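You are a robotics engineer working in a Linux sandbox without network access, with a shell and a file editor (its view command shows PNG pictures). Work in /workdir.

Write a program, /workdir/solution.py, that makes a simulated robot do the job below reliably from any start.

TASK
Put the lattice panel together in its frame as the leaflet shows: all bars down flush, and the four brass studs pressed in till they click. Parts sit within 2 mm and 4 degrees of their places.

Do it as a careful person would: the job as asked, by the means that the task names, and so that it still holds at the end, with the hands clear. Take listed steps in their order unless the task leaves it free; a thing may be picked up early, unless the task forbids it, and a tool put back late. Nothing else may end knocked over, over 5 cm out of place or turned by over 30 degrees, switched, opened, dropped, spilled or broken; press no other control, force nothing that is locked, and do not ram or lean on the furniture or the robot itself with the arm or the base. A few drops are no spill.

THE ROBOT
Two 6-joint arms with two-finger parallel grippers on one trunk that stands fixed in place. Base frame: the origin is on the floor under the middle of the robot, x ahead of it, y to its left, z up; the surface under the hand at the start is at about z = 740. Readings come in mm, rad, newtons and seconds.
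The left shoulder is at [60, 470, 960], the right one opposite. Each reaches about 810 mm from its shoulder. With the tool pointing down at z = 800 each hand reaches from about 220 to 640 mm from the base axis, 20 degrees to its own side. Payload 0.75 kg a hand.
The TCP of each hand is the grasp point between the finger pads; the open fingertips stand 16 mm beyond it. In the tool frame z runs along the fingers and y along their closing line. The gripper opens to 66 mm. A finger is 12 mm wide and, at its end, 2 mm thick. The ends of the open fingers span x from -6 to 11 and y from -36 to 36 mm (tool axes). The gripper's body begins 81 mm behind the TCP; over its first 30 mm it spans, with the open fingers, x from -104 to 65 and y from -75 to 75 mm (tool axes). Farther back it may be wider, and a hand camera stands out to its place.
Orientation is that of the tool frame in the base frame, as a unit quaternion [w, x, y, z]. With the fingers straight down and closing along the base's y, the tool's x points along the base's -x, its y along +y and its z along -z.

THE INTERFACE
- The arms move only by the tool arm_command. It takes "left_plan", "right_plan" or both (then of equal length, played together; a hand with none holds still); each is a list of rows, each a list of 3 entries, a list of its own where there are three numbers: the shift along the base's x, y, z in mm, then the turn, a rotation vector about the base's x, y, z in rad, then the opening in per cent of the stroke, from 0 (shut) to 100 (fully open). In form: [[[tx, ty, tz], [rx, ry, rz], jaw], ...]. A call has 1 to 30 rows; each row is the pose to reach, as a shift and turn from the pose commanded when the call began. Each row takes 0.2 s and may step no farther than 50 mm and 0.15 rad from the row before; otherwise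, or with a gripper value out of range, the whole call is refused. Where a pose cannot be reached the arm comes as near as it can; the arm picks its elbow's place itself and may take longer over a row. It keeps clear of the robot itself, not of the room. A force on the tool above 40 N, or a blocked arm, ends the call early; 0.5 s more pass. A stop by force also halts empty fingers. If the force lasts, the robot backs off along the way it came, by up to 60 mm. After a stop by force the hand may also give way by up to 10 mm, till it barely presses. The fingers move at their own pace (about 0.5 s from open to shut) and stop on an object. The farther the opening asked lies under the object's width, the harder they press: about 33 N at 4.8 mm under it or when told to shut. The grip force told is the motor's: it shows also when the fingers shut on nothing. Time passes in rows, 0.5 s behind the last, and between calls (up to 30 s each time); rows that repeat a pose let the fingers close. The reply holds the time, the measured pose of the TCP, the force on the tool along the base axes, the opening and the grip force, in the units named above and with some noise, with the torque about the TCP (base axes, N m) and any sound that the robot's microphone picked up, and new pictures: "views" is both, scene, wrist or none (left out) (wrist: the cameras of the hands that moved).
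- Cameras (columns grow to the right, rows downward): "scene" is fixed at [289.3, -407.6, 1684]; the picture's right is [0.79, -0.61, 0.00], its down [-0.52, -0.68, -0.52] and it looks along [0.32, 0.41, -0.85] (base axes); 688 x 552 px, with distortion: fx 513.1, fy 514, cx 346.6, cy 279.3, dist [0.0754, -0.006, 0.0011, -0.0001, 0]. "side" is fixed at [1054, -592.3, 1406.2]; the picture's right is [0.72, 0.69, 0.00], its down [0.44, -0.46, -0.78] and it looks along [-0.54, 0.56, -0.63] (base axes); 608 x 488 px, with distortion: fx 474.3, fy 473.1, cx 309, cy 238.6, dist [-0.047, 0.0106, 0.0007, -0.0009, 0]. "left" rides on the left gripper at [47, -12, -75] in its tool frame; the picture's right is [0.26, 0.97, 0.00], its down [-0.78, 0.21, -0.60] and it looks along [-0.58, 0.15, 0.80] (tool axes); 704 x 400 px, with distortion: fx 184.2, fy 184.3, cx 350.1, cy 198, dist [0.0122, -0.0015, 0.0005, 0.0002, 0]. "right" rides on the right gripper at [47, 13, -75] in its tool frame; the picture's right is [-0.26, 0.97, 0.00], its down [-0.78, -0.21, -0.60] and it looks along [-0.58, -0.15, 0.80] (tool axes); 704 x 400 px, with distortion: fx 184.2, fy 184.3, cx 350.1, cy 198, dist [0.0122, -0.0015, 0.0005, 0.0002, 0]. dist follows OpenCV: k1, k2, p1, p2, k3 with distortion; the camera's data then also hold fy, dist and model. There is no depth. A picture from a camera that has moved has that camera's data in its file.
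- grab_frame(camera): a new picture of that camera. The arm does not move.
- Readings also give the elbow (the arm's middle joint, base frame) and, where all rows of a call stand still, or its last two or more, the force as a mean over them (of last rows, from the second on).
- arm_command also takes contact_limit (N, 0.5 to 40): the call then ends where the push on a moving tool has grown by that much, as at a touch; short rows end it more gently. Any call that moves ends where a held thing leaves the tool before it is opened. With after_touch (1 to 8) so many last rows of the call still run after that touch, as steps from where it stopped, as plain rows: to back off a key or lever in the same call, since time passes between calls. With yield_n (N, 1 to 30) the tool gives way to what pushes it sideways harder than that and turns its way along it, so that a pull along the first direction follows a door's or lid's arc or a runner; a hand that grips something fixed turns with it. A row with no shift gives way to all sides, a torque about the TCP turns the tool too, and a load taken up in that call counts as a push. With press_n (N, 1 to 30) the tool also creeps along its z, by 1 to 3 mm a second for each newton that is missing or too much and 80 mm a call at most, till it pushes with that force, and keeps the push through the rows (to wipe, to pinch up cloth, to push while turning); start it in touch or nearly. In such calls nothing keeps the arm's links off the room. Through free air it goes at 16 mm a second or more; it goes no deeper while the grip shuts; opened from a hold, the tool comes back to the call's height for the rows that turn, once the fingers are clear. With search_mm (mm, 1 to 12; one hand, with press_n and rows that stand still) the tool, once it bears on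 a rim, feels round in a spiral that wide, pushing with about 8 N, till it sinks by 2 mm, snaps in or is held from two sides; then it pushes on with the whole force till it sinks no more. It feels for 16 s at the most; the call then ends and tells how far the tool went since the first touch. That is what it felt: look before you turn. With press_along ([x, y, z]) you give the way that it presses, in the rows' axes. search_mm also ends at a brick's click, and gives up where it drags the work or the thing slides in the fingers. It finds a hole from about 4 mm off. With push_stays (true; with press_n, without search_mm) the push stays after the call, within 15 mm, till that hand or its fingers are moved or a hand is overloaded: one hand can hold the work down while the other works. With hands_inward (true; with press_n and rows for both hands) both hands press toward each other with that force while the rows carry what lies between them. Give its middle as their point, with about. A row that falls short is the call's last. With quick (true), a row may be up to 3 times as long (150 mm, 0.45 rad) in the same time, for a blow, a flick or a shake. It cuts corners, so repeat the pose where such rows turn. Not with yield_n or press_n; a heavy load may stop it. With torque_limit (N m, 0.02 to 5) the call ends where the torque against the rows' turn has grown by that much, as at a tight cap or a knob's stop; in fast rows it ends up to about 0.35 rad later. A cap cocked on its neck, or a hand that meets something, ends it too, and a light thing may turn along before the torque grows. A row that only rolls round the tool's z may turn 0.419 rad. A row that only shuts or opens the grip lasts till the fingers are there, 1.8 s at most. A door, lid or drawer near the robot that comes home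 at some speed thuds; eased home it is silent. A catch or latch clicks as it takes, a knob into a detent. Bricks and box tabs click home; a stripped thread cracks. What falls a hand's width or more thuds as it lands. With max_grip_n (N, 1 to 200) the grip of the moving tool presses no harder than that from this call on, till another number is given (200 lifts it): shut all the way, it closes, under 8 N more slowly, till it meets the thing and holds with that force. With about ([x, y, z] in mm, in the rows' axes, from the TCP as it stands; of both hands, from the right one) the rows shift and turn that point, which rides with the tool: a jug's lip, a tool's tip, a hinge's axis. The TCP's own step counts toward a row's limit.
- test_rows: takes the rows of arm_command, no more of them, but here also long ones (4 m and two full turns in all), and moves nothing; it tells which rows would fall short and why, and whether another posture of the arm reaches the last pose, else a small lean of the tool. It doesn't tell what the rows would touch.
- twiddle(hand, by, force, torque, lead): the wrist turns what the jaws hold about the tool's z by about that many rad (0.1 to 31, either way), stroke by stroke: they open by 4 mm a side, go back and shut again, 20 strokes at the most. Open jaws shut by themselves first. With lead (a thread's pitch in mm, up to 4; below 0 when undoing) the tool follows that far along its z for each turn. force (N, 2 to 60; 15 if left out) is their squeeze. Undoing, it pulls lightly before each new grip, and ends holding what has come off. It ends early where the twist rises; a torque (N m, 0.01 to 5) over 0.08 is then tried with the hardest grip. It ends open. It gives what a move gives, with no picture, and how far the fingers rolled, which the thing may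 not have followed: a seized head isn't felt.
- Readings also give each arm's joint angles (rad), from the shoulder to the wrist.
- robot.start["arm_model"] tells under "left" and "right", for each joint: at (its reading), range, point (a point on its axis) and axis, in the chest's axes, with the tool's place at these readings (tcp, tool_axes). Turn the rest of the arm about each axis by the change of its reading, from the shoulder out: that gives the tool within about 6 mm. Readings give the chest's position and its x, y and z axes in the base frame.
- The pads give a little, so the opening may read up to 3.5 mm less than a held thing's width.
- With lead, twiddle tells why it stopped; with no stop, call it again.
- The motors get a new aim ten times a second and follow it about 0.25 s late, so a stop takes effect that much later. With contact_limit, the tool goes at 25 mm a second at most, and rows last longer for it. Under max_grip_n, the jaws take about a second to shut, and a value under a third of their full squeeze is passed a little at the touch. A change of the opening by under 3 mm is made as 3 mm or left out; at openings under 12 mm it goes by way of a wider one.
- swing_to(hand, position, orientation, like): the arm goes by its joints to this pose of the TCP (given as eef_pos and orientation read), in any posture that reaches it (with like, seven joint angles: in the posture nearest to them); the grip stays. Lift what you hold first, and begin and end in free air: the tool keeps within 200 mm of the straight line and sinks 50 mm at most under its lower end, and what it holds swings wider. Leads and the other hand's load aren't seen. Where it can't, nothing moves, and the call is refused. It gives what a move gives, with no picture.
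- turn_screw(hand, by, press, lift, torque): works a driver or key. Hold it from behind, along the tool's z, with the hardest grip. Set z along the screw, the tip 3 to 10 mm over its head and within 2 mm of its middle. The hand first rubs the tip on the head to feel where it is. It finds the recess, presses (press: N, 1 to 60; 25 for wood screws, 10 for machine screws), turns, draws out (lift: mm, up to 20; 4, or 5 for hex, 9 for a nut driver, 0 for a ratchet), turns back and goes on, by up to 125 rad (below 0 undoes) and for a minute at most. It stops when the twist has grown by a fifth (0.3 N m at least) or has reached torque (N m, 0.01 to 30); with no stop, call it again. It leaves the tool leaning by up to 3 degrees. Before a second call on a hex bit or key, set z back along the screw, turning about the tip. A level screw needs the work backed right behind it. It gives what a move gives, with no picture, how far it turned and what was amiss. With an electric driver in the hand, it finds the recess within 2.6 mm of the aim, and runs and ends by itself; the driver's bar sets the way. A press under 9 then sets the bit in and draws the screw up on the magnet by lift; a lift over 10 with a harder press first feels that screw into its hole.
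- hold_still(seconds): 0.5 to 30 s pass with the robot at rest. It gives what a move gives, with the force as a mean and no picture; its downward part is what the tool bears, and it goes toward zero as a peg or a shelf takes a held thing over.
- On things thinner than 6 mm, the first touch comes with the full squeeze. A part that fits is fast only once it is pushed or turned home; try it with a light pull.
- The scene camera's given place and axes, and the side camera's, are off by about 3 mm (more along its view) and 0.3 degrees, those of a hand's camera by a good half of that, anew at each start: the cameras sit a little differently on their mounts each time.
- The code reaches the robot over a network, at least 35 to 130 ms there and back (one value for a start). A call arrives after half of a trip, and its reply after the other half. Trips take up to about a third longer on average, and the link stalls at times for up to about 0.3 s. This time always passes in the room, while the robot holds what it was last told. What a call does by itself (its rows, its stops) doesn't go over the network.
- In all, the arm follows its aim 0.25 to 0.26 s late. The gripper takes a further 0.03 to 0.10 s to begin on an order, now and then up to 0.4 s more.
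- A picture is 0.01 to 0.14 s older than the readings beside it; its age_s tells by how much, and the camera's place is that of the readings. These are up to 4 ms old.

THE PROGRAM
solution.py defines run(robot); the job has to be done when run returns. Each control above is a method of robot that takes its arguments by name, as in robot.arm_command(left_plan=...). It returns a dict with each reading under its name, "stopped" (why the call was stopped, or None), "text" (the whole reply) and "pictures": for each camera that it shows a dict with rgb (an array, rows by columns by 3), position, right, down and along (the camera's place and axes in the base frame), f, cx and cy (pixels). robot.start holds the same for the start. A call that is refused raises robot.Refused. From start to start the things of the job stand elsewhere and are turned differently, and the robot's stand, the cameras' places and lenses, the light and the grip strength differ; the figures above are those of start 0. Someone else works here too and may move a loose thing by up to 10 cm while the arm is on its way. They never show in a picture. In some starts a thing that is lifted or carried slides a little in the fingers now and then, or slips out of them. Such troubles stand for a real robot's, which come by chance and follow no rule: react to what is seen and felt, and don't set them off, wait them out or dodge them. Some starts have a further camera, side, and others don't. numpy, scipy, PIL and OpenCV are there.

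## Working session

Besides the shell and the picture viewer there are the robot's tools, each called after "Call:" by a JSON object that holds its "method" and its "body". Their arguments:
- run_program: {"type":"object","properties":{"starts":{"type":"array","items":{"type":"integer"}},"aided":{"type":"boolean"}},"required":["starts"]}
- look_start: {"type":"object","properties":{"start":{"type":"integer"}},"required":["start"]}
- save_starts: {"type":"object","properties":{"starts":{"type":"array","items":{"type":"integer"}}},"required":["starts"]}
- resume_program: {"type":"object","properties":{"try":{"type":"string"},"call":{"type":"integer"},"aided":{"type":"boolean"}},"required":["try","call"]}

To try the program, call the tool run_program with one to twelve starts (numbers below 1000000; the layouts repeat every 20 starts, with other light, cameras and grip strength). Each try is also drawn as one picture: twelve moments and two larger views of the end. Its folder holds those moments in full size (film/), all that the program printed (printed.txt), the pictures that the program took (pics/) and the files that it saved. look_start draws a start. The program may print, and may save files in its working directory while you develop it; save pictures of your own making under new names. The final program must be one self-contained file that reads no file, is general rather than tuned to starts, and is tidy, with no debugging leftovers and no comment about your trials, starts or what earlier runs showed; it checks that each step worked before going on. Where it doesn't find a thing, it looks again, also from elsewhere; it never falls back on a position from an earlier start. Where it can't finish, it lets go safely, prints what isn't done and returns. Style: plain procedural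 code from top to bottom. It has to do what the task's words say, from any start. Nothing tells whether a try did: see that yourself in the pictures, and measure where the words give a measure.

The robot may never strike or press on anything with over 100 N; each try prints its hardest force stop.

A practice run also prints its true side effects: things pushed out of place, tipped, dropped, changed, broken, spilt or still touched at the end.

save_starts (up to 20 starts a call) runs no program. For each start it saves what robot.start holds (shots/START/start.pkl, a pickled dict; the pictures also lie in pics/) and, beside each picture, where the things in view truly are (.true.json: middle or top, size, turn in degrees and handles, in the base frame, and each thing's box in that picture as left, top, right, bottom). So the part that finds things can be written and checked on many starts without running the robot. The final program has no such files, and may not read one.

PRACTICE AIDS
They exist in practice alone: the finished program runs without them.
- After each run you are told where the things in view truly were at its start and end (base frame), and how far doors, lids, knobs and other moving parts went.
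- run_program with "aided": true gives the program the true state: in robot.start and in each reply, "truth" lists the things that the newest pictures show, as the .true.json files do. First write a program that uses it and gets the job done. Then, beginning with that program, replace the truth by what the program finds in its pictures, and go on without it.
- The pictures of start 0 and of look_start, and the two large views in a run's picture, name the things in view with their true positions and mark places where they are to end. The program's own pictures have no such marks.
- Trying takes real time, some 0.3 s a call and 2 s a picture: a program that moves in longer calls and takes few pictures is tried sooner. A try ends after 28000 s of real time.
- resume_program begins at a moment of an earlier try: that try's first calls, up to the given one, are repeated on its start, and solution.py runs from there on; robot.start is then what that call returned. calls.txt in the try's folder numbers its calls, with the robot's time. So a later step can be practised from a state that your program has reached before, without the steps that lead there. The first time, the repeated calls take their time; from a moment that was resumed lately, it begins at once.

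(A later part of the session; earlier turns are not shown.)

View /tmp/o.png

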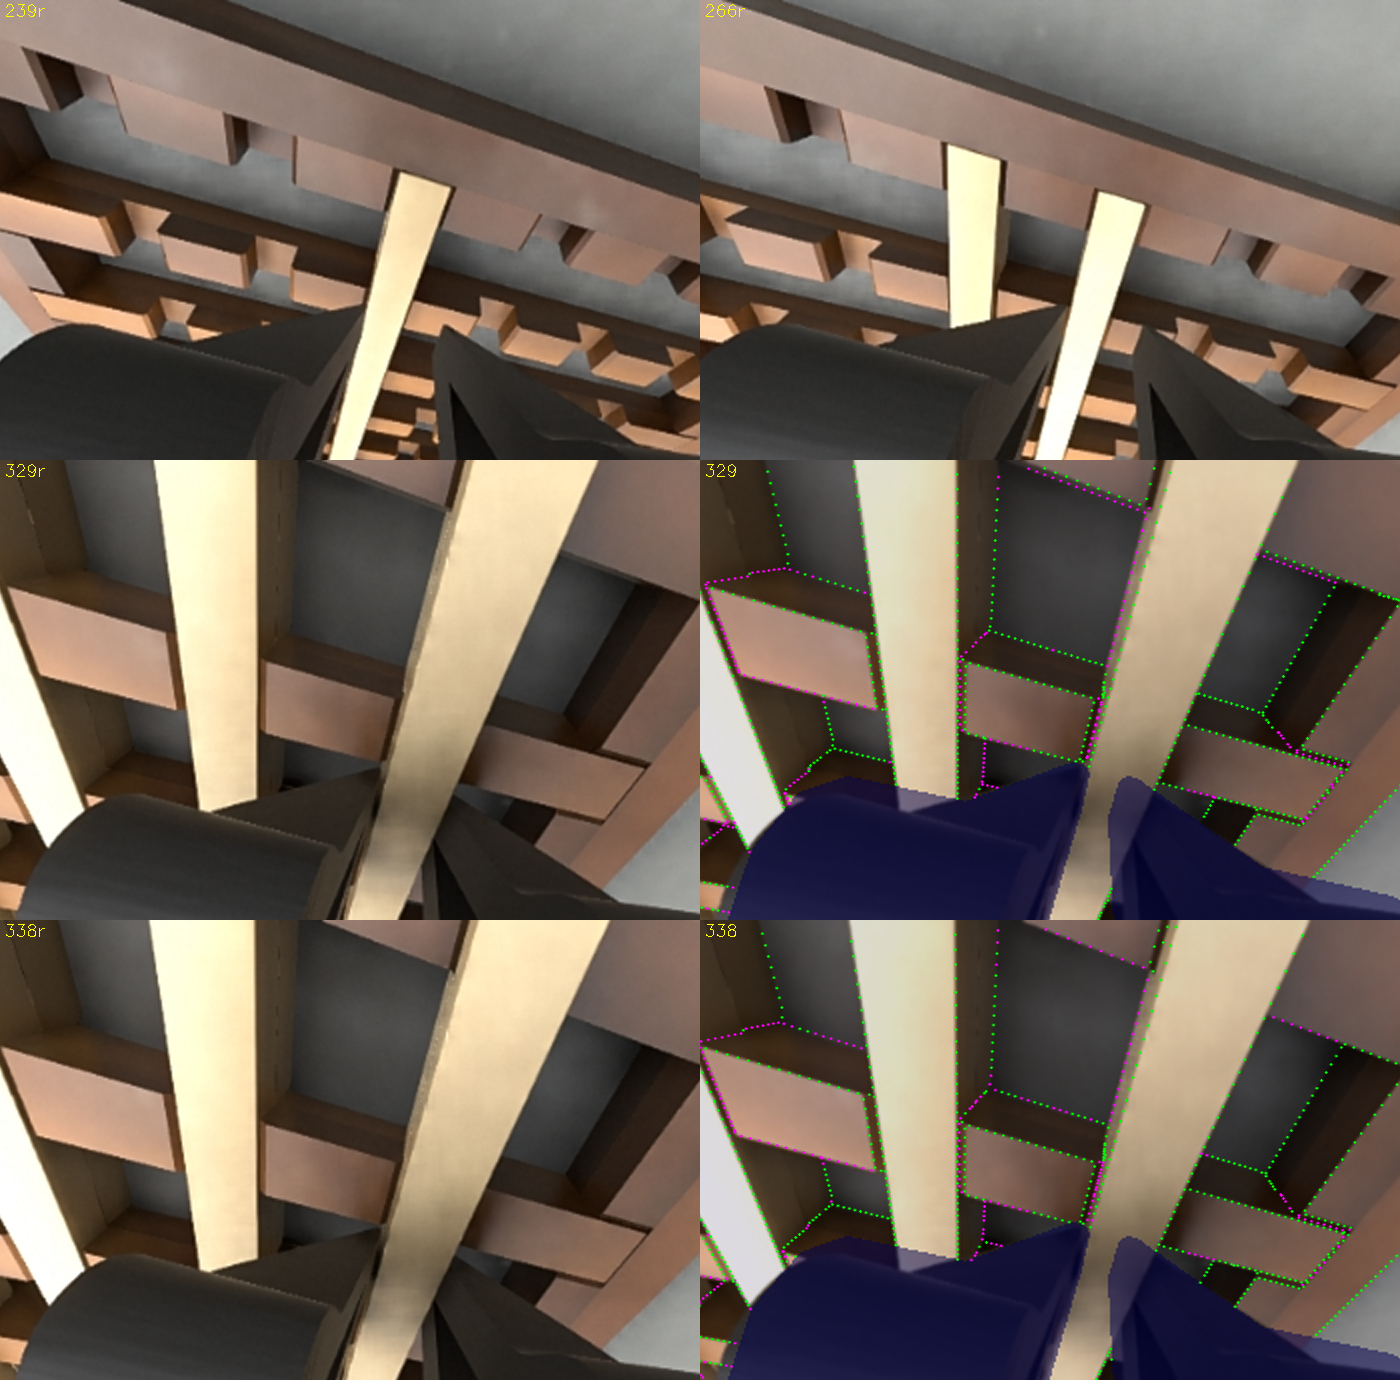

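```bash
cd /workdir && wc -l src/*.py && cat src/00_head.py src/10_shapes.py src/20_vision.py
```

```text
   66 src/00_head.py
  103 src/10_shapes.py
  224 src/20_vision.py
  196 src/30_arms.py
   88 src/40_look.py
  174 src/50_plan.py
  119 src/55_find.py
  130 src/60_bars.py
   68 src/70_studs.py
   99 src/80_main.py
 1267 total
"""Assemble the lattice panel: long bars, short bars, then the four studs.

Lengths are in mm, angles in rad unless a name or comment says degrees. A pose is
a 4 x 4 matrix in the base frame.
"""
from itertools import product

import cv2
import numpy as np
from scipy.spatial import ConvexHull
from scipy.spatial.transform import Rotation

HANDS = ("left", "right")
X, Y, UP = np.eye(3)


# ---------------------------------------------------------------- poses

def turn(vector):
    return Rotation.from_rotvec(vector).as_matrix()


def turn_vector(matrix):
    return Rotation.from_matrix(matrix).as_rotvec()


def pose_of(position, axes=np.eye(3)):
    pose = np.eye(4)
    pose[:3, :3], pose[:3, 3] = axes, position
    return pose


def flat_pose(x, y, z, yaw):
    return pose_of([x, y, z], turn(UP * yaw))


def inverse(pose):
    return pose_of(-pose[:3, :3].T @ pose[:3, 3], pose[:3, :3].T)


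def apply(pose, points):
    return np.asarray(points, float) @ pose[:3, :3].T + pose[:3, 3]


def nudged(pose, step):
    """The pose shifted by step[:3] and turned about its own origin by step[3:]."""
    return pose_of(pose[:3, 3] + step[:3], turn(step[3:]) @ pose[:3, :3])


def raised(pose, height):
    return pose_of(pose[:3, 3] + UP * height, pose[:3, :3])


def difference(goal, pose):
    """The step that nudges pose onto goal."""
    return np.r_[goal[:3, 3] - pose[:3, 3], turn_vector(goal[:3, :3] @ pose[:3, :3].T)]


def yaw_of(pose):
    return np.arctan2(pose[1, 0], pose[0, 0])


def length(vector):
    return float(np.linalg.norm(vector))


# ---------------------------------------------------------------- the parts

TABLE_Z = 740.0
PITCH = 42.0                    # from one bar of the lattice to the next
HEIGHT, WIDTH = 24.0, 14.0      # section of a bar
NOTCH, CHAMFER = 14.4, 1.5
RAIL, TENON = 26.0, 12.0
LONG_PLACES = PITCH * (np.arange(4) - 1.5)
SHORT_PLACES = PITCH * (np.arange(6) - 2.5)
INNER = np.array([140.0, 98.0])     # half the frame's opening
HEAD_RADIUS, HEAD_HEIGHT, PIN_RADIUS, PIN_LENGTH = 10.3, 14.0, 3.0, 14.0
PROUD = 2.0                     # how high a stud stands in its hole before it is pressed
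HOLDER_HEIGHT, HOLDER_PLACES = 18.0, 52.0 * (np.arange(4) - 1.5)

# Brightness of an upturned face against the table's, and how far the colour leans to red.
LOOKS = {"table": (1.0, 0.0), "frame": (0.8, 0.3), "teak": (1.0, 0.38), "ash": (1.7, 0.2),
         "brass": (1.0, 0.65), "pine": (1.2, 0.3)}


def block(xs, ys, zs):
    return np.array([[x, y, z] for x in xs for y in ys for z in zs], float)


def tooth(x0, x1, ys, root, tip, chamfers=(CHAMFER, CHAMFER)):
    """A block between two notches; the edges of its tip that face them are chamfered."""
    back = np.sign(root - tip)
    outline = [(x0, root), (x1, root), (x0, tip + back * chamfers[0]), (x0 + chamfers[0], tip),
               (x1, tip + back * chamfers[1]), (x1 - chamfers[1], tip)]
    return np.array([[x, y, z] for x, z in outline for y in ys], float)


def teeth(places, end, ys, root, tip, end_chamfer=0.0):
    starts, stops = np.r_[-end, places + NOTCH / 2], np.r_[places - NOTCH / 2, end]
    return [tooth(a, b, ys, root, tip, (end_chamfer if a == -end else CHAMFER, end_chamfer if b == end else CHAMFER))
            for a, b in zip(starts, stops)]


def lathe(outline, sides=20):
    angles = np.arange(sides) * 2 * np.pi / sides
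    return np.array([[r * np.cos(a), r * np.sin(a), z] for r, z in outline for a in angles])


def shape_of(pieces, look, spacing=1.5):
    """A union of convex pieces: their planes for ray casting, and points along their edges."""
    planes, edges = [], []
    for corners in pieces:
        hull = ConvexHull(corners)
        planes.append(np.unique(hull.equations.round(6), axis=0))
        for i, neighbours in enumerate(hull.neighbors):
            for k, j in enumerate(neighbours):
                n, m = hull.equations[i, :3], hull.equations[j, :3]
                if i < j and n @ m < 0.9999:
                    a, b = corners[np.delete(hull.simplices[i], k)]
                    count = max(1, int(length(b - a) / spacing))
                    edges += [np.r_[a + (b - a) * (s + 0.5) / count, (b - a) / length(b - a), n, m, length(b - a) / count]
                              for s in range(count)]
    most = max(len(p) for p in planes)
    edges = np.array(edges)
    return {"planes": np.array([np.resize(p, (most, 4)) for p in planes]), "look": look,
            "low": np.array([p.min(0) for p in pieces]), "high": np.array([p.max(0) for p in pieces]),
            "points": edges[:, :3], "tangents": edges[:, 3:6], "faces": edges[:, 6:12].reshape(-1, 2, 3),
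            "spans": edges[:, 12], "lottery": np.arange(len(edges)) * 0.618034 % 1}


def frame_shape():
    """The frame's x runs along the long bars; its origin is at half its height."""
    pieces, h = [], HEIGHT / 2
    for axis, places in ((0, SHORT_PLACES), (1, LONG_PLACES)):
        along, out = INNER[axis], INNER[1 - axis]
        ends = (-along - RAIL * (axis == 0), along + RAIL * (axis == 0))
        rail = [block(ends, (out + TENON + 0.3, out + RAIL), (-h, h)), block(ends, (out, out + TENON + 0.3), (-h, 0))]
        rail += teeth(places, ends[1], (out, out + TENON + 0.3), 0, h)
        for side in (1, -1):
            pieces += [(p * [1, side, 1])[:, [axis, 1 - axis, 2]] for p in rail]
    return shape_of(pieces, "frame")


def long_bar_shape():
    ys, h = (-WIDTH / 2, WIDTH / 2), HEIGHT / 2
    return shape_of([tooth(0.3 - INNER[0], INNER[0] - 0.3, ys, 0, -h)] + teeth(SHORT_PLACES, INNER[0] + TENON, ys, 0, h), "teak")


def short_bar_shape():
    ys, h, end = (-WIDTH / 2, WIDTH / 2), HEIGHT / 2, INNER[1] + TENON
    return shape_of([block((-end, end), ys, (0, h))] + teeth(LONG_PLACES, INNER[1] - 0.3, ys, 0, -h, CHAMFER), "ash")


def stud_shape():
    """The stud's origin is the middle of its head's underside."""
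    head = lathe([(HEAD_RADIUS, 0)] + [(HEAD_RADIUS * r, HEAD_HEIGHT - 4.5 * r * r) for r in (1, 0.7, 0.25)])
    pin = lathe([(PIN_RADIUS, 0), (PIN_RADIUS, 2 - PIN_LENGTH), (PIN_RADIUS - 1, -PIN_LENGTH)])
    return shape_of([head, pin], "brass", 0.8)


SHAPES = {"frame": frame_shape(), "long": long_bar_shape(), "short": short_bar_shape(), "stud": stud_shape(),
          "holder": shape_of([block((-100, 100), (-18, 18), (-HOLDER_HEIGHT, 0))], "pine")}

# One shut finger in the tool's axes: blade, knuckle and root.
FINGER = [np.vstack([block((-4, 7), (0, 2), (17,)), block((-23, 22), (6, 26), (-52,))]),
          lathe([(12, 6), (12, 26)], 12)[:, [0, 2, 1]] + [15, 0, -47],
          block((-22, 20), (6, 25), (-50, -68, -81))]


# ---------------------------------------------------------------- cameras and model fitting

def camera_of(picture):
    axes = np.array([picture["right"], picture["down"], picture["along"]], float).T
    rgb = cv2.GaussianBlur(picture["rgb"].astype(np.float32), (0, 0), 0.6)
    total = rgb.sum(2)
    grey = (np.ptp(rgb, axis=2) < 0.12 * total) & (total > 0.6 * np.percentile(total, 60)) & (rgb.max(2) < 245)
    table = np.median(rgb[grey], axis=0) if grey.sum() > 500 else np.full(3, 130.0)
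    return {"pose": pose_of(picture["position"], Rotation.from_matrix(axes).as_matrix()),
            "focal": np.array([picture["f"], picture.get("fy", picture["f"])]),
            "centre": np.array([picture["cx"], picture["cy"]]), "dist": picture.get("dist", np.zeros(5)),
            "image": (rgb / table).astype(np.float32), "hidden": np.zeros(rgb.shape[:2], bool)}


def project(camera, points):
    """Pixels of points that are given in the camera's own axes."""
    depth = np.maximum(points[..., 2], 1e-3)
    x, y = np.clip(points[..., 0] / depth, -2.6, 2.6), np.clip(points[..., 1] / depth, -2.6, 2.6)
    k1, k2, p1, p2, k3 = camera["dist"]
    r2 = x * x + y * y
    radial = 1 + r2 * (k1 + r2 * (k2 + r2 * k3))
    u = x * radial + 2 * p1 * x * y + p2 * (r2 + 2 * x * x)
    v = y * radial + p1 * (r2 + 2 * y * y) + 2 * p2 * x * y
    return np.stack([u, v], -1) * camera["focal"] + camera["centre"]


def in_view(camera, pixels):
    rows, columns = camera["hidden"].shape
    u, v = pixels[..., 0].round().astype(int), pixels[..., 1].round().astype(int)
    inside = (u > 2) & (u < columns - 3) & (v > 2) & (v < rows - 3)
    return inside & ~camera["hidden"][v.clip(0, rows - 1), u.clip(0, columns - 1)]


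def hide(camera, points, margin):
    """Mark the outline of a convex thing as hiding what lies behind it."""
    points = apply(inverse(camera["pose"]), points)
    points = points[points[:, 2] > 3]
    if len(points) > 2:
        mask = np.zeros(camera["hidden"].shape, np.uint8)
        outline = cv2.convexHull(project(camera, points).round().astype(np.int32))
        cv2.fillConvexPoly(mask, outline, 1)
        cv2.polylines(mask, [outline], True, 1, 2 * margin)
        camera["hidden"] |= mask > 0


def hide_fingers(camera, tool, opening):
    for piece in FINGER:
        for side in (1, -1):
            hide(camera, apply(tool, (piece + [0, opening / 2, 0]) * [1, side, 1]), 4)


def sample(image, pixels):
    pixels = pixels.astype(np.float32)
    return cv2.remap(image, pixels[..., 0], pixels[..., 1], cv2.INTER_LINEAR, borderMode=cv2.BORDER_REPLICATE)


def tone(rgb):
    """Log brightness and (weighted) redness of colours that are relative to the table's."""
    redness = (rgb[..., 0] - rgb[..., 2]) / (rgb[..., 0] + rgb[..., 2] + 0.08)
    return np.stack([np.log(rgb.mean(-1) + 0.04), 2.5 * redness], -1)


def cast(origin, rays, things):
    """For each ray: how far it gets, the thing it meets (-1: the table) and that face's normal."""
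    far = np.where(rays[:, 2] < -1e-6, (TABLE_Z - origin[2]) / np.minimum(rays[:, 2], -1e-6), 1e6)
    met, normals = np.full(len(rays), -1), np.tile(UP, (len(rays), 1))
    for index, thing in enumerate(things):
        shape, axes = SHAPES[thing["kind"]], thing["pose"][:3, :3]
        start, way = apply(inverse(thing["pose"]), origin), rays @ axes + 1e-9
        a, b = (shape["low"].min(0) - start) / way, (shape["high"].max(0) - start) / way
        near = np.flatnonzero(np.minimum(a, b).max(1).clip(0) < np.maximum(a, b).min(1))
        a, b = (shape["low"] - start) / way[near, None], (shape["high"] - start) / way[near, None]
        ray, piece = np.nonzero(np.minimum(a, b).max(2).clip(0) < np.maximum(a, b).min(2))
        ray, planes = near[ray], shape["planes"][piece]
        slope = np.einsum("nkj,nj->nk", planes[..., :3], way[ray]) + 1e-12
        crossing = -(planes[..., :3] @ start + planes[..., 3]) / slope
        entries = np.where(slope < 0, crossing, -np.inf)
        entry = entries.max(1)
        hit = np.flatnonzero((entry > 0) & (entry < np.where(slope > 0, crossing, np.inf).min(1)) & (entry < far[ray]))
        hit = hit[np.argsort(-entry[hit])]
        far[ray[hit]], met[ray[hit]] = entry[hit], index
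        normals[ray[hit]] = planes[hit, entries[hit].argmax(1), :3] @ axes.T
    return far, met, normals


def expected_tone(things, met, normals):
    looks = np.array([LOOKS[SHAPES[t["kind"]]["look"]] for t in things] + [LOOKS["table"]])[met]
    shade = np.where(looks[:, 1] > 0.6, 0.9, 0.42 + 0.58 * normals[:, 2].clip(0) ** 1.5)
    return np.stack([np.log(looks[:, 0] * shade + 0.04), 2.5 * looks[:, 1]], -1)


def edge_points(camera, things, gap=4.0):
    """Points on the edges that the camera should see, with the change of tone across each."""
    eye, to_camera = camera["pose"][:3, 3], inverse(camera["pose"])
    found = [np.zeros((0, 9))]
    for index, thing in enumerate(things):
        if thing.get("unsure") or thing.get("backdrop"):
            continue
        shape, placed = SHAPES[thing["kind"]], to_camera @ thing["pose"]
        points = apply(placed, shape["points"])
        facing = np.einsum("nkj,nj->nk", shape["faces"] @ placed[:3, :3].T, points) < 0
        crease = (shape["faces"][:, 0] * shape["faces"][:, 1]).sum(1) < 0.8
        keep = np.flatnonzero((points[:, 2] > 12) & ((facing[:, 0] != facing[:, 1]) | (facing[:, 0] & crease)))
        pixels = project(camera, points[keep])
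        along = project(camera, points[keep] + 0.1 * shape["tangents"][keep] @ placed[:3, :3].T) - pixels
        size = np.linalg.norm(along, axis=1) + 1e-9
        ok = in_view(camera, pixels) & (shape["lottery"][keep] * gap < 10 * size * shape["spans"][keep])
        found.append(np.c_[np.full(len(keep), index), shape["points"][keep], points[keep], along[:, ::-1] * [-1, 1] / size[:, None]][ok])
    found = np.vstack(found)
    owner, points, across = found[:, 0].astype(int), found[:, 4:7], found[:, 7:9]
    aside = np.c_[across / camera["focal"], np.zeros(len(found))] * points[:, 2:]
    rays = np.vstack([points, points - aside, points + aside]) @ camera["pose"][:3, :3].T
    far, met, normals = cast(eye, rays, things)
    tones = expected_tone(things, met, normals).reshape(3, -1, 2)
    step, met = tones[2] - tones[1], met.reshape(3, -1)
    unsure = np.array([bool(t.get("unsure")) for t in things] + [False])
    ok = (far[:len(found)] > 1 - 0.4 / np.linalg.norm(points, axis=1)) & (np.linalg.norm(step, axis=1) > 0.25)
    ok &= ((met[1] == owner) | (met[2] == owner)) & ~unsure[met[1]] & ~unsure[met[2]]
    return {"owner": owner[ok], "local": found[ok, 1:4], "across": across[ok], "step": step[ok], "tones": tones[1:, ok]}


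def edge_profiles(camera, edges, pixels, reach):
    """How well each pixel across each edge point looks like that edge, and where its steepest spot is."""
    offsets = np.arange(-reach - 3, reach + 4)
    across = edges["across"][:, None]
    line = pixels[:, None] + offsets[None, :, None] * across
    rgb = sum(sample(camera["image"], line + k * across[..., ::-1] * [-1, 1]) for k in (-1, 0, 1)) / 3
    slope = np.linalg.norm(rgb[:, 2:] - rgb[:, :-2], axis=2)
    before, here, after = slope[:, 1:-3], slope[:, 2:-2], slope[:, 3:-1]
    tones = tone(rgb)
    change = (tones[:, 5:-1] + tones[:, 4:-2] - tones[:, 2:-4] - tones[:, 1:-5]) / 2
    size = np.linalg.norm(change, axis=2) + 1e-6
    wanted = np.linalg.norm(edges["step"], axis=1)[:, None]
    agreement = np.einsum("nsj,nj->ns", change, edges["step"]) / size / wanted
    score = ((agreement - 0.3) / 0.5).clip(0, 1) * (size / (0.45 * wanted)).clip(0, 1) ** 2
    score *= (here >= before) & (here > after) & in_view(camera, line[:, 3:-3])
    exact = offsets[3:-3] + 0.5 * (after - before) / np.maximum(2 * here - before - after, 1e-6)
    return score, exact


def edge_pixels(camera, things, edges):
    poses = np.array([t["pose"] for t in things])[edges["owner"]]
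    arms = np.einsum("nij,nj->ni", poses[:, :3, :3], edges["local"])
    points = apply(inverse(camera["pose"]), arms + poses[:, :3, 3])
    return project(camera, points), points, arms


def fit(camera, things, spread, reaches=(14, 10, 7, 5, 3, 2, 2)):
    """Move the camera and the things till their edges lie on the picture's.

    spread is a 6 x k matrix whose columns are the likely errors of the camera's pose; a thing's own
    "spread" is the same for it, and a thing that is "held" rides with the camera. Each thing gets
    "seen" (edge points in view) and "match" (the share of them that the picture bears out).
    """
    movers = [camera] + things
    bases = [spread] + [t.get("spread", np.zeros((6, 0))) for t in things]
    first = np.cumsum([0] + [b.shape[1] for b in bases])
    held = np.array([bool(t.get("held")) for t in things])
    state, stiffness = np.zeros(first[-1]), np.eye(first[-1])
    for reach in reaches:
        edges = edge_points(camera, things, 4.0 if reach < 6 else 7.0)
        owner = edges["owner"]
        if len(owner) == 0:
            break
        start = edge_pixels(camera, things, edges)[0]
        score, exact = edge_profiles(camera, edges, start, reach + 1)
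        for width in np.array([0.7, 0.5, 0.35, 0.3]) * reach:
            pixels, points, arms = edge_pixels(camera, things, edges)
            misses = exact - ((pixels - start) * edges["across"]).sum(1)[:, None]
            weights = score * np.exp(-0.5 * (misses / width) ** 2)
            rows, best = np.arange(len(owner)), weights.argmax(1)
            miss, weight = misses[rows, best], weights[rows, best] / (2.0 * width) ** 2
            pull = edges["across"] * camera["focal"] / points[:, 2:]
            pull = np.c_[pull, -(pull * points[:, :2]).sum(1) / points[:, 2]] @ camera["pose"][:3, :3].T
            rays = points @ camera["pose"][:3, :3].T
            jacobian = np.zeros((len(owner), first[-1]))
            jacobian[:, :first[1]] = -(np.c_[pull, np.cross(rays, pull)] * ~held[owner, None]) @ spread
            for index in range(len(things)):
                mine = owner == index
                jacobian[mine, first[index + 1]:first[index + 2]] = np.c_[pull[mine], np.cross(arms[mine], pull[mine])] @ bases[index + 1]
            stiffness = jacobian.T @ (jacobian * weight[:, None]) + np.eye(first[-1])
            change = np.linalg.solve(stiffness, jacobian.T @ (weight * miss) - state)
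            state += change
            before = inverse(camera["pose"])
            for mover, basis, a, b in zip(movers, bases, first, first[1:]):
                if mover.get("held"):
                    mover["pose"] = camera["pose"] @ before @ mover["pose"]
                mover["pose"] = nudged(mover["pose"], basis @ change[a:b])
    covariance = np.linalg.inv(stiffness)
    good = np.zeros(0, bool) if len(owner) == 0 else (np.abs(miss) < 1.0) & (score[rows, best] > 0.3)
    for index, (mover, basis, a, b) in enumerate(zip(movers, bases, first, first[1:])):
        mine = (owner == index - 1) if index else np.ones(len(owner), bool)
        mover["seen"], mover["match"] = int(mine.sum()), good[mine].sum() / max(mine.sum(), 1)
        mover["doubt"] = basis @ covariance[a:b, a:b] @ basis.T


def best_steps(camera, things, mover, spread, count=3):
    """Nudges of the camera or of one thing, out of many within the spread, that suit the picture best."""
    edges = edge_points(camera, things, 6.0)
    mine = np.flatnonzero([mover is things[i] or (mover is camera and not things[i].get("held")) for i in edges["owner"]])
    if len(mine) < 8:
        return [np.zeros(6)]
    edges = {key: edges[key][mine[::1 + len(mine) // 260]] for key in ("owner", "local", "across", "step")}
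    _, points, arms = edge_pixels(camera, things, edges)
    axes, dice = camera["pose"][:3, :3], np.random.default_rng(0)
    levers = points @ axes.T if mover is camera else arms
    tones, wanted = tone(camera["image"]), edges["step"] / (edges["step"] ** 2).sum(1)[:, None]
    tries = dice.normal(size=(2400, spread.shape[1]))
    for blur, scatter in ((2.5, 0.3), (2.0, 0.15), (1.3, 0.07), (1.0, 0.0)):
        steps = tries @ spread.T * (-1 if mover is camera else 1)
        moved = points + (steps[:, None, :3] + np.cross(steps[:, None, 3:], levers)) @ axes
        pixels, soft = project(camera, moved), cv2.GaussianBlur(tones, (0, 0), blur)
        change = sample(soft, pixels + 1.3 * blur * edges["across"]) - sample(soft, pixels - 1.3 * blur * edges["across"])
        scores = np.where(in_view(camera, pixels), (change * wanted).sum(2).clip(-0.2, 0.6), 0.1).mean(1)
        tries = tries[np.argsort(0.002 * (tries ** 2).sum(1) - scores)]
        if scatter:
            tries = np.repeat(tries[:50], 20, axis=0) + scatter * dice.normal(size=(1000, spread.shape[1]))
    chosen = [tries[0]]
    for candidate in tries[:500]:
        if len(chosen) < count and min(length(candidate - c) for c in chosen) > 0.8:
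            chosen.append(candidate)
    return [spread @ c for c in chosen]
```

```bash
cd /workdir && cat src/30_arms.py src/40_look.py
```

```text
# ---------------------------------------------------------------- the arms

STROKE = 66.0
TIP = 17.0                      # from the TCP to the fingertips
FRICTION = np.array([5.0, 14.5, 8.5, 3.0, 2.5, 5.0]) * 1e-3    # how far an aim must lead its joint to move it
SAG = np.array([0.0, 3.9, 2.8, 8.0, 7.0, 0.0]) * 1e-5         # rad for each mm of lever
STIFFNESS = np.array([43.0, 265.0, 227.0, 10.4, 37.0, 10.4]) * 1e3     # N mm for each rad

# Likely errors of the readings: of each joint, then (shift and turn) of the shoulder's place, of the
# camera on its mount, and what is left over at one spot. An arm's "errors" are learnt from its pictures.
ERROR_SIZES = np.r_[0.02, 0.012, 0.015, 0.05, 0.015, 0.05, 10.0, 10.0, 4.0, np.repeat([0.006, 2.0, 0.004, 0.5, 0.0025], 3)]


def arm_of(robot, hand):
    model, chest = robot.start["arm_model"][hand], np.array(robot.start["chest position"])
    used = np.flatnonzero(np.any(model["axis"], axis=1))
    axes = np.array(model["axis"])[used]
    arm = {"robot": robot, "hand": hand, "used": used,
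           "at": np.array(model["at"])[used], "range": np.array(model["range"])[used],
           "axes": axes / np.linalg.norm(axes, axis=1)[:, None], "points": np.array(model["point"])[used] + chest,
           "tool": pose_of(model["tcp"] + chest, Rotation.from_matrix(np.transpose(model["tool_axes"])).as_matrix()),
           "good looks": 0, "opening": STROKE, "lag": np.zeros(6), "errors": np.zeros(24), "doubt": np.diag(ERROR_SIZES ** 2)}
    arm["forearm"] = length(arm["tool"][:3, 3] - arm["points"][4])
    take_reading(arm, robot.start)
    arm["mount"] = inverse(arm["read"]) @ camera_of(robot.start["pictures"][hand])["pose"]
    return arm


def forward(arm, joints):
    """The tool's pose by the arm's model, and each joint's axis and place."""
    pose, axes, places = np.eye(4), np.zeros((6, 3)), np.zeros((6, 3))
    for i, spin in enumerate(turn(arm["axes"] * (joints - arm["at"])[:, None])):
        point = arm["points"][i]
        axes[i], places[i] = pose[:3, :3] @ arm["axes"][i], apply(pose, point)
        pose = pose @ pose_of(point - spin @ point, spin)
    return pose @ arm["tool"], axes, places


def jacobian_of(arm, joints):
    pose, axes, places = forward(arm, joints)
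    return pose, np.vstack([np.cross(axes, pose[:3, 3] - places).T, axes.T])


def carried(offset):
    """Turns a nudge about one point into the same nudge about a point that lies offset from it."""
    matrix = np.eye(6)
    matrix[:3, 3:] = np.cross(np.eye(3), offset).T
    return matrix


def drift(arm, pose):
    return carried(pose[:3, 3] - arm["points"][1]) @ arm["errors"][6:12] + arm["errors"][18:]


def tool_pose(arm, joints=None):
    """Where the tool truly is at these readings (or at the latest)."""
    pose = forward(arm, (arm["joints"] if joints is None else joints) + arm["errors"][:6])[0]
    return nudged(pose, drift(arm, pose))


def solve(arm, goal):
    """The readings at which the tool is truly at the goal, elbow up; None if it is out of reach."""
    pose = nudged(goal, -drift(arm, goal))
    shoulder, elbow, wrist = arm["points"][[1, 2, 4]]
    upper, lower = length(elbow - shoulder), length(wrist - elbow)
    ray = pose[:3, 3] - pose[:3, 2] * arm["forearm"] - shoulder
    if not 200 < length(ray) < upper + lower - 2:
        return None
    joints = arm["at"].copy()
    for sign, span in ((-1, wrist - shoulder), (1, ray)):
        reach = length(span)
        rise = np.arcsin(span[2] / reach) + np.arccos((upper ** 2 + reach ** 2 - lower ** 2) / (2 * upper * reach))
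        bend = np.arccos((reach ** 2 - upper ** 2 - lower ** 2) / (2 * upper * lower))
        joints[:3] += sign * np.array([np.arctan2(span[1], span[0]) * arm["axes"][0, 2], -rise, bend])
    joints[3:] = 0
    rest = forward(arm, joints)[0][:3, :3].T @ pose[:3, :3]
    joints[3:] = np.arctan2(rest[1, 2], rest[0, 2]), np.arccos(rest[2, 2].clip(-1, 1)), np.arctan2(rest[2, 1], -rest[2, 0])
    joints[[3, 5]] *= arm["axes"][0, 2]
    reached, jacobian = jacobian_of(arm, joints)
    joints += np.linalg.solve(jacobian.T @ jacobian + 1e-4 * np.eye(6), jacobian.T @ difference(pose, reached)) - arm["errors"][:6]
    inside = np.all((joints > arm["range"][:, 0] + 0.04) & (joints < arm["range"][:, 1] - 0.04))
    return joints if inside else None


def sag(arm, joints):
    """How far each joint comes to rest beyond its aim."""
    pose, axes, places = forward(arm, joints)
    weight_at = 0.75 * places[4] + 0.25 * pose[:3, 3]
    return -SAG * np.cross(axes, weight_at - places)[:, 2] + arm["lag"]


def effort(arm, joints, force):
    """How far the aims must lie beyond the joints for the fingertips to push with this force."""
    pose, axes, places = forward(arm, joints)
    return np.cross(axes, apply(pose, UP * TIP) - places) @ force / STIFFNESS


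def take_reading(arm, reply):
    w, x, y, z = reply[arm["hand"] + "_orientation"]
    arm["read"] = pose_of(reply[arm["hand"] + "_eef_pos"], Rotation.from_quat([x, y, z, w]).as_matrix())
    joints = np.array(reply[arm["hand"] + "_joint angles"])[arm["used"]]
    pose, jacobian = jacobian_of(arm, joints)
    weights = np.array([3.0, 3.0, 3.0, 800.0, 800.0, 800.0])
    jacobian = jacobian * weights[:, None]
    arm["joints"] = joints + np.linalg.solve(jacobian.T @ jacobian + 1e6 * np.eye(6), jacobian.T @ (weights * difference(arm["read"], pose)))
    arm["gap"], arm["force"] = reply[arm["hand"] + "_opening"], np.array(reply[arm["hand"] + "_contact_force"])


def take_control(arm):
    """Give the arm an aim that is known, where it stands: rows are told from the last aim."""
    arm["aim"] = arm["joints"] - sag(arm, arm["joints"])
    pose, like = forward(arm, arm["aim"])[0], np.zeros(7)
    like[arm["used"]] = arm["aim"]
    x, y, z, w = Rotation.from_matrix(pose[:3, :3]).as_quat()
    take_reading(arm, arm["robot"].swing_to(hand=arm["hand"], position=pose[:3, 3].tolist(), orientation=[w, x, y, z], like=like.tolist()))


def rows_between(arm, start, goal, speed):
    """Joint angles on the way from start to goal, no more than one row's step apart."""
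    marks = [forward(arm, start + (goal - start) * share)[0] for share in (0, 0.5, 1)]
    step = 2 * np.max([np.abs(difference(a, b)) for a, b in zip(marks, marks[1:])], axis=0)
    count = int(np.ceil(max(length(step[:3]) / speed, length(step[3:]) / (0.003 * max(speed, 36)), 0.01)))
    return list(start + (goal - start) * np.arange(1, count + 1)[:, None] / count)


def send(arm, aims, opening=None):
    """Play joint aims, one a row. Tells whether they were played to the end."""
    aims = sum((rows_between(arm, a, b, 47) for a, b in zip([arm["aim"]] + aims, aims)), [])
    arm["opening"] = arm["opening"] if opening is None else opening
    for first in range(0, len(aims), 30):
        start, part = forward(arm, arm["aim"])[0], aims[first:first + 30]
        steps = [difference(forward(arm, aim)[0], start) for aim in part]
        rows = [[step[:3].tolist(), step[3:].tolist(), 100 * arm["opening"] / STROKE] for step in steps]
        reply = arm["robot"].arm_command(**{arm["hand"] + "_plan": rows})
        take_reading(arm, reply)
        arm["aim"], arm["reply"] = part[-1].copy(), reply
        if reply["stopped"]:
            take_control(arm)
            return False
    return True


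def drive(arm, path, speed=36.0, opening=None, force=np.zeros(3)):
    """Take the joints along a path, leading each by its friction, and end with that lead taken off."""
    aims, here = [], arm["joints"]
    arm["lag"] *= 0.6
    push = effort(arm, path[-1], force)
    for goal in path:
        lead = FRICTION * ((goal - here) / (0.25 * FRICTION)).clip(-1, 1)
        aims += [joints - sag(arm, joints) + lead + push for joints in rows_between(arm, here, goal, speed)]
        here = goal
    return send(arm, aims + [aims[-1], here - sag(arm, here) + push], opening)


def path_between(arm, start, goal):
    """Joint angles that take the wrist along a straight line while the tool turns evenly; None if there are none."""
    wrists = [pose[:3, 3] - pose[:3, 2] * arm["forearm"] for pose in (start, goal)]
    spin = difference(goal, start)[3:]
    count = int(np.ceil(max(length(wrists[1] - wrists[0]) / 70, length(spin) / 0.22, 0.01)))
    path = []
    for share in np.arange(1, count + 1) / count:
        axes = turn(spin * share) @ start[:3, :3]
        path.append(solve(arm, pose_of(wrists[0] + (wrists[1] - wrists[0]) * share + axes[:, 2] * arm["forearm"], axes)))
        if path[-1] is None:
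            return None
    return path


def path_through(arm, goals):
    path = [arm["joints"]]
    for start, goal in zip([tool_pose(arm)] + goals, goals):
        leg = path_between(arm, start, goal)
        if leg is None:
            return None
        path += leg
    return path[1:] if np.abs(np.diff(path, axis=0)).max() < 1.2 else None


def move(arm, *goals, **options):
    path = path_through(arm, list(goals))
    return path is not None and drive(arm, path, **options)


def settle(arm, goal, place, limits, reach=0.0, **options):
    """Bring the tool to its goal, till the points reach away from place along its x are within limits along its axes."""
    ends, joints = apply(place, [[reach, 0, 0], [-reach, 0, 0]]), solve(arm, goal)
    for tries_left in range(5, -1, -1):
        miss = (apply(tool_pose(arm) @ inverse(goal), ends) - ends) @ place[:3, :3]
        if np.all(np.abs(miss) < limits) or joints is None or not tries_left:
            return np.all(np.abs(miss) < 2 * np.array(limits))
        drive(arm, [joints], **options)
        arm["lag"] += 0.6 * (arm["joints"] - joints).clip(-0.01, 0.01)


def grip(arm, opening):
    return send(arm, [arm["aim"]] * 2, opening)


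# ---------------------------------------------------------------- looking

def spread_in(axes, sizes):
    return (np.kron(np.eye(2), axes) * sizes)[:, np.flatnonzero(sizes)]


def spread_of(thing):
    """The ways in which a thing may lie off its believed pose."""
    if thing["state"] == "held":
        lever = -thing["pose"][:3, :3] @ thing["hold"]["pads"]
        return carried(lever) @ spread_in(tool_pose(thing["arm"])[:3, :3], (2, 0.3, 2, 0.003, 0.02, 0.003))
    sizes = {"fixed": (0, 0, 0, 0, 0, 0), "loose": (3, 3, 0, 0, 0, 0.015), "home": (0.4, 0.4, 0, 0, 0, 0.002)}
    return spread_in(turn(UP * yaw_of(thing["pose"])), sizes[thing["state"]])


def squared(grip, hold):
    """A thing's pose in the tool's axes, once the pads have centred it and turned it flat to themselves."""
    across, pads = grip[:3, :3] @ hold["across"], apply(grip, hold["pads"]) * [1, 0, 1]
    spin = np.cross(across, [0, np.sign(across[1]), 0])
    axes = turn(spin * np.arcsin(length(spin)) / (length(spin) + 1e-12)) @ grip[:3, :3]
    return pose_of(pads - axes @ hold["pads"], axes)


def look(arm, things):
    """Take a picture with the arm's camera; learn from it where the arm and the things in view are."""
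    camera = camera_of(arm["robot"].grab_frame(camera=arm["hand"])["pictures"][arm["hand"]])
    errors, doubt = arm["errors"], arm["doubt"]
    errors[18:], doubt[18:], doubt[:, 18:] = 0, 0, 0
    doubt[18:, 18:] = np.diag(ERROR_SIZES[18:] ** 2)
    tool = tool_pose(arm)
    camera["pose"] = expected = tool @ nudged(arm["mount"], errors[12:18])
    hide_fingers(camera, tool, arm["gap"])
    at_camera = carried(expected[:3, 3] - tool[:3, 3])
    effect = np.hstack([at_camera @ jacobian_of(arm, arm["joints"] + errors[:6])[1], carried(expected[:3, 3] - arm["points"][1]),
                        np.kron(np.eye(2), tool[:3, :3]), at_camera])
    prior = effect @ doubt @ effect.T
    spread = np.linalg.cholesky(prior)
    for thing in things:
        thing["held"] = thing["state"] == "held"
        if thing["held"]:
            thing["pose"] = tool @ squared(thing["grip"], thing["hold"])
        thing.update(spread=spread_of(thing), seen=0, match=0.0)
    best = None
    for step in ([np.zeros(6)] if np.trace(prior[3:, 3:]) < 0.012 ** 2 else best_steps(camera, things, camera, spread)):
        trial = dict(camera, pose=nudged(expected, step)), [dict(thing) for thing in things]
        fit(*trial, spread, (10, 7, 5, 3, 2, 2))
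        best = trial if best is None or trial[0]["match"] > best[0]["match"] else best
        if best[0]["match"] > 0.6:
            break
    camera, found = best
    if camera["match"] > 0.45:
        gain = doubt @ effect.T @ np.linalg.inv(prior)
        errors += gain @ difference(camera["pose"], expected)
        doubt += gain @ (camera["doubt"] - prior) @ gain.T
        arm["good looks"] += 1
    else:
        camera["pose"] = expected
    for thing, now in zip(things, found):
        thing.update(seen=now["seen"], match=now["match"])
        if camera["match"] > 0.45 and now["seen"] > 15 and now["match"] > 0.45:
            thing["pose"] = now["pose"]
            if thing["held"]:
                thing["grip"] = inverse(tool_pose(arm)) @ now["pose"]
    return camera


def refit(camera, things, thing, guesses, spread, reaches=(7, 5, 3, 2, 2)):
    """A copy of the thing, fitted to the picture from the best of the guessed poses."""
    backdrop = [dict(other, backdrop=True, spread=np.zeros((6, 0)), held=False) for other in things if other is not thing]
    trials = [dict(thing, pose=guess, spread=spread, unsure=False, held=False) for guess in guesses]
    for trial in trials:
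        fit(dict(camera), [trial] + backdrop, np.zeros((6, 0)), reaches)
    return max(trials, key=lambda trial: trial["match"] * trial["seen"] / (trial["seen"] + 20))


def make_sure(camera, things, part):
    """Search round a part's believed pose if the picture did not bear that out. Tells whether it is seen."""
    if part["match"] < 0.5 or camera["match"] <= 0.45:
        spread, alone = 2.5 * spread_of(part), [dict(thing, backdrop=thing is not part) for thing in things]
        steps = best_steps(camera, alone, next(thing for thing in alone if not thing["backdrop"]), spread)
        found = refit(camera, things, part, [nudged(part["pose"], step) for step in steps], spread)
        if found["seen"] > 15 and found["match"] > 0.5:
            part.update(pose=found["pose"], seen=found["seen"], match=found["match"])
            if part["held"]:
                part["grip"] = inverse(tool_pose(part["arm"])) @ found["pose"]
    return part["seen"] > 15 and part["match"] > 0.45
```

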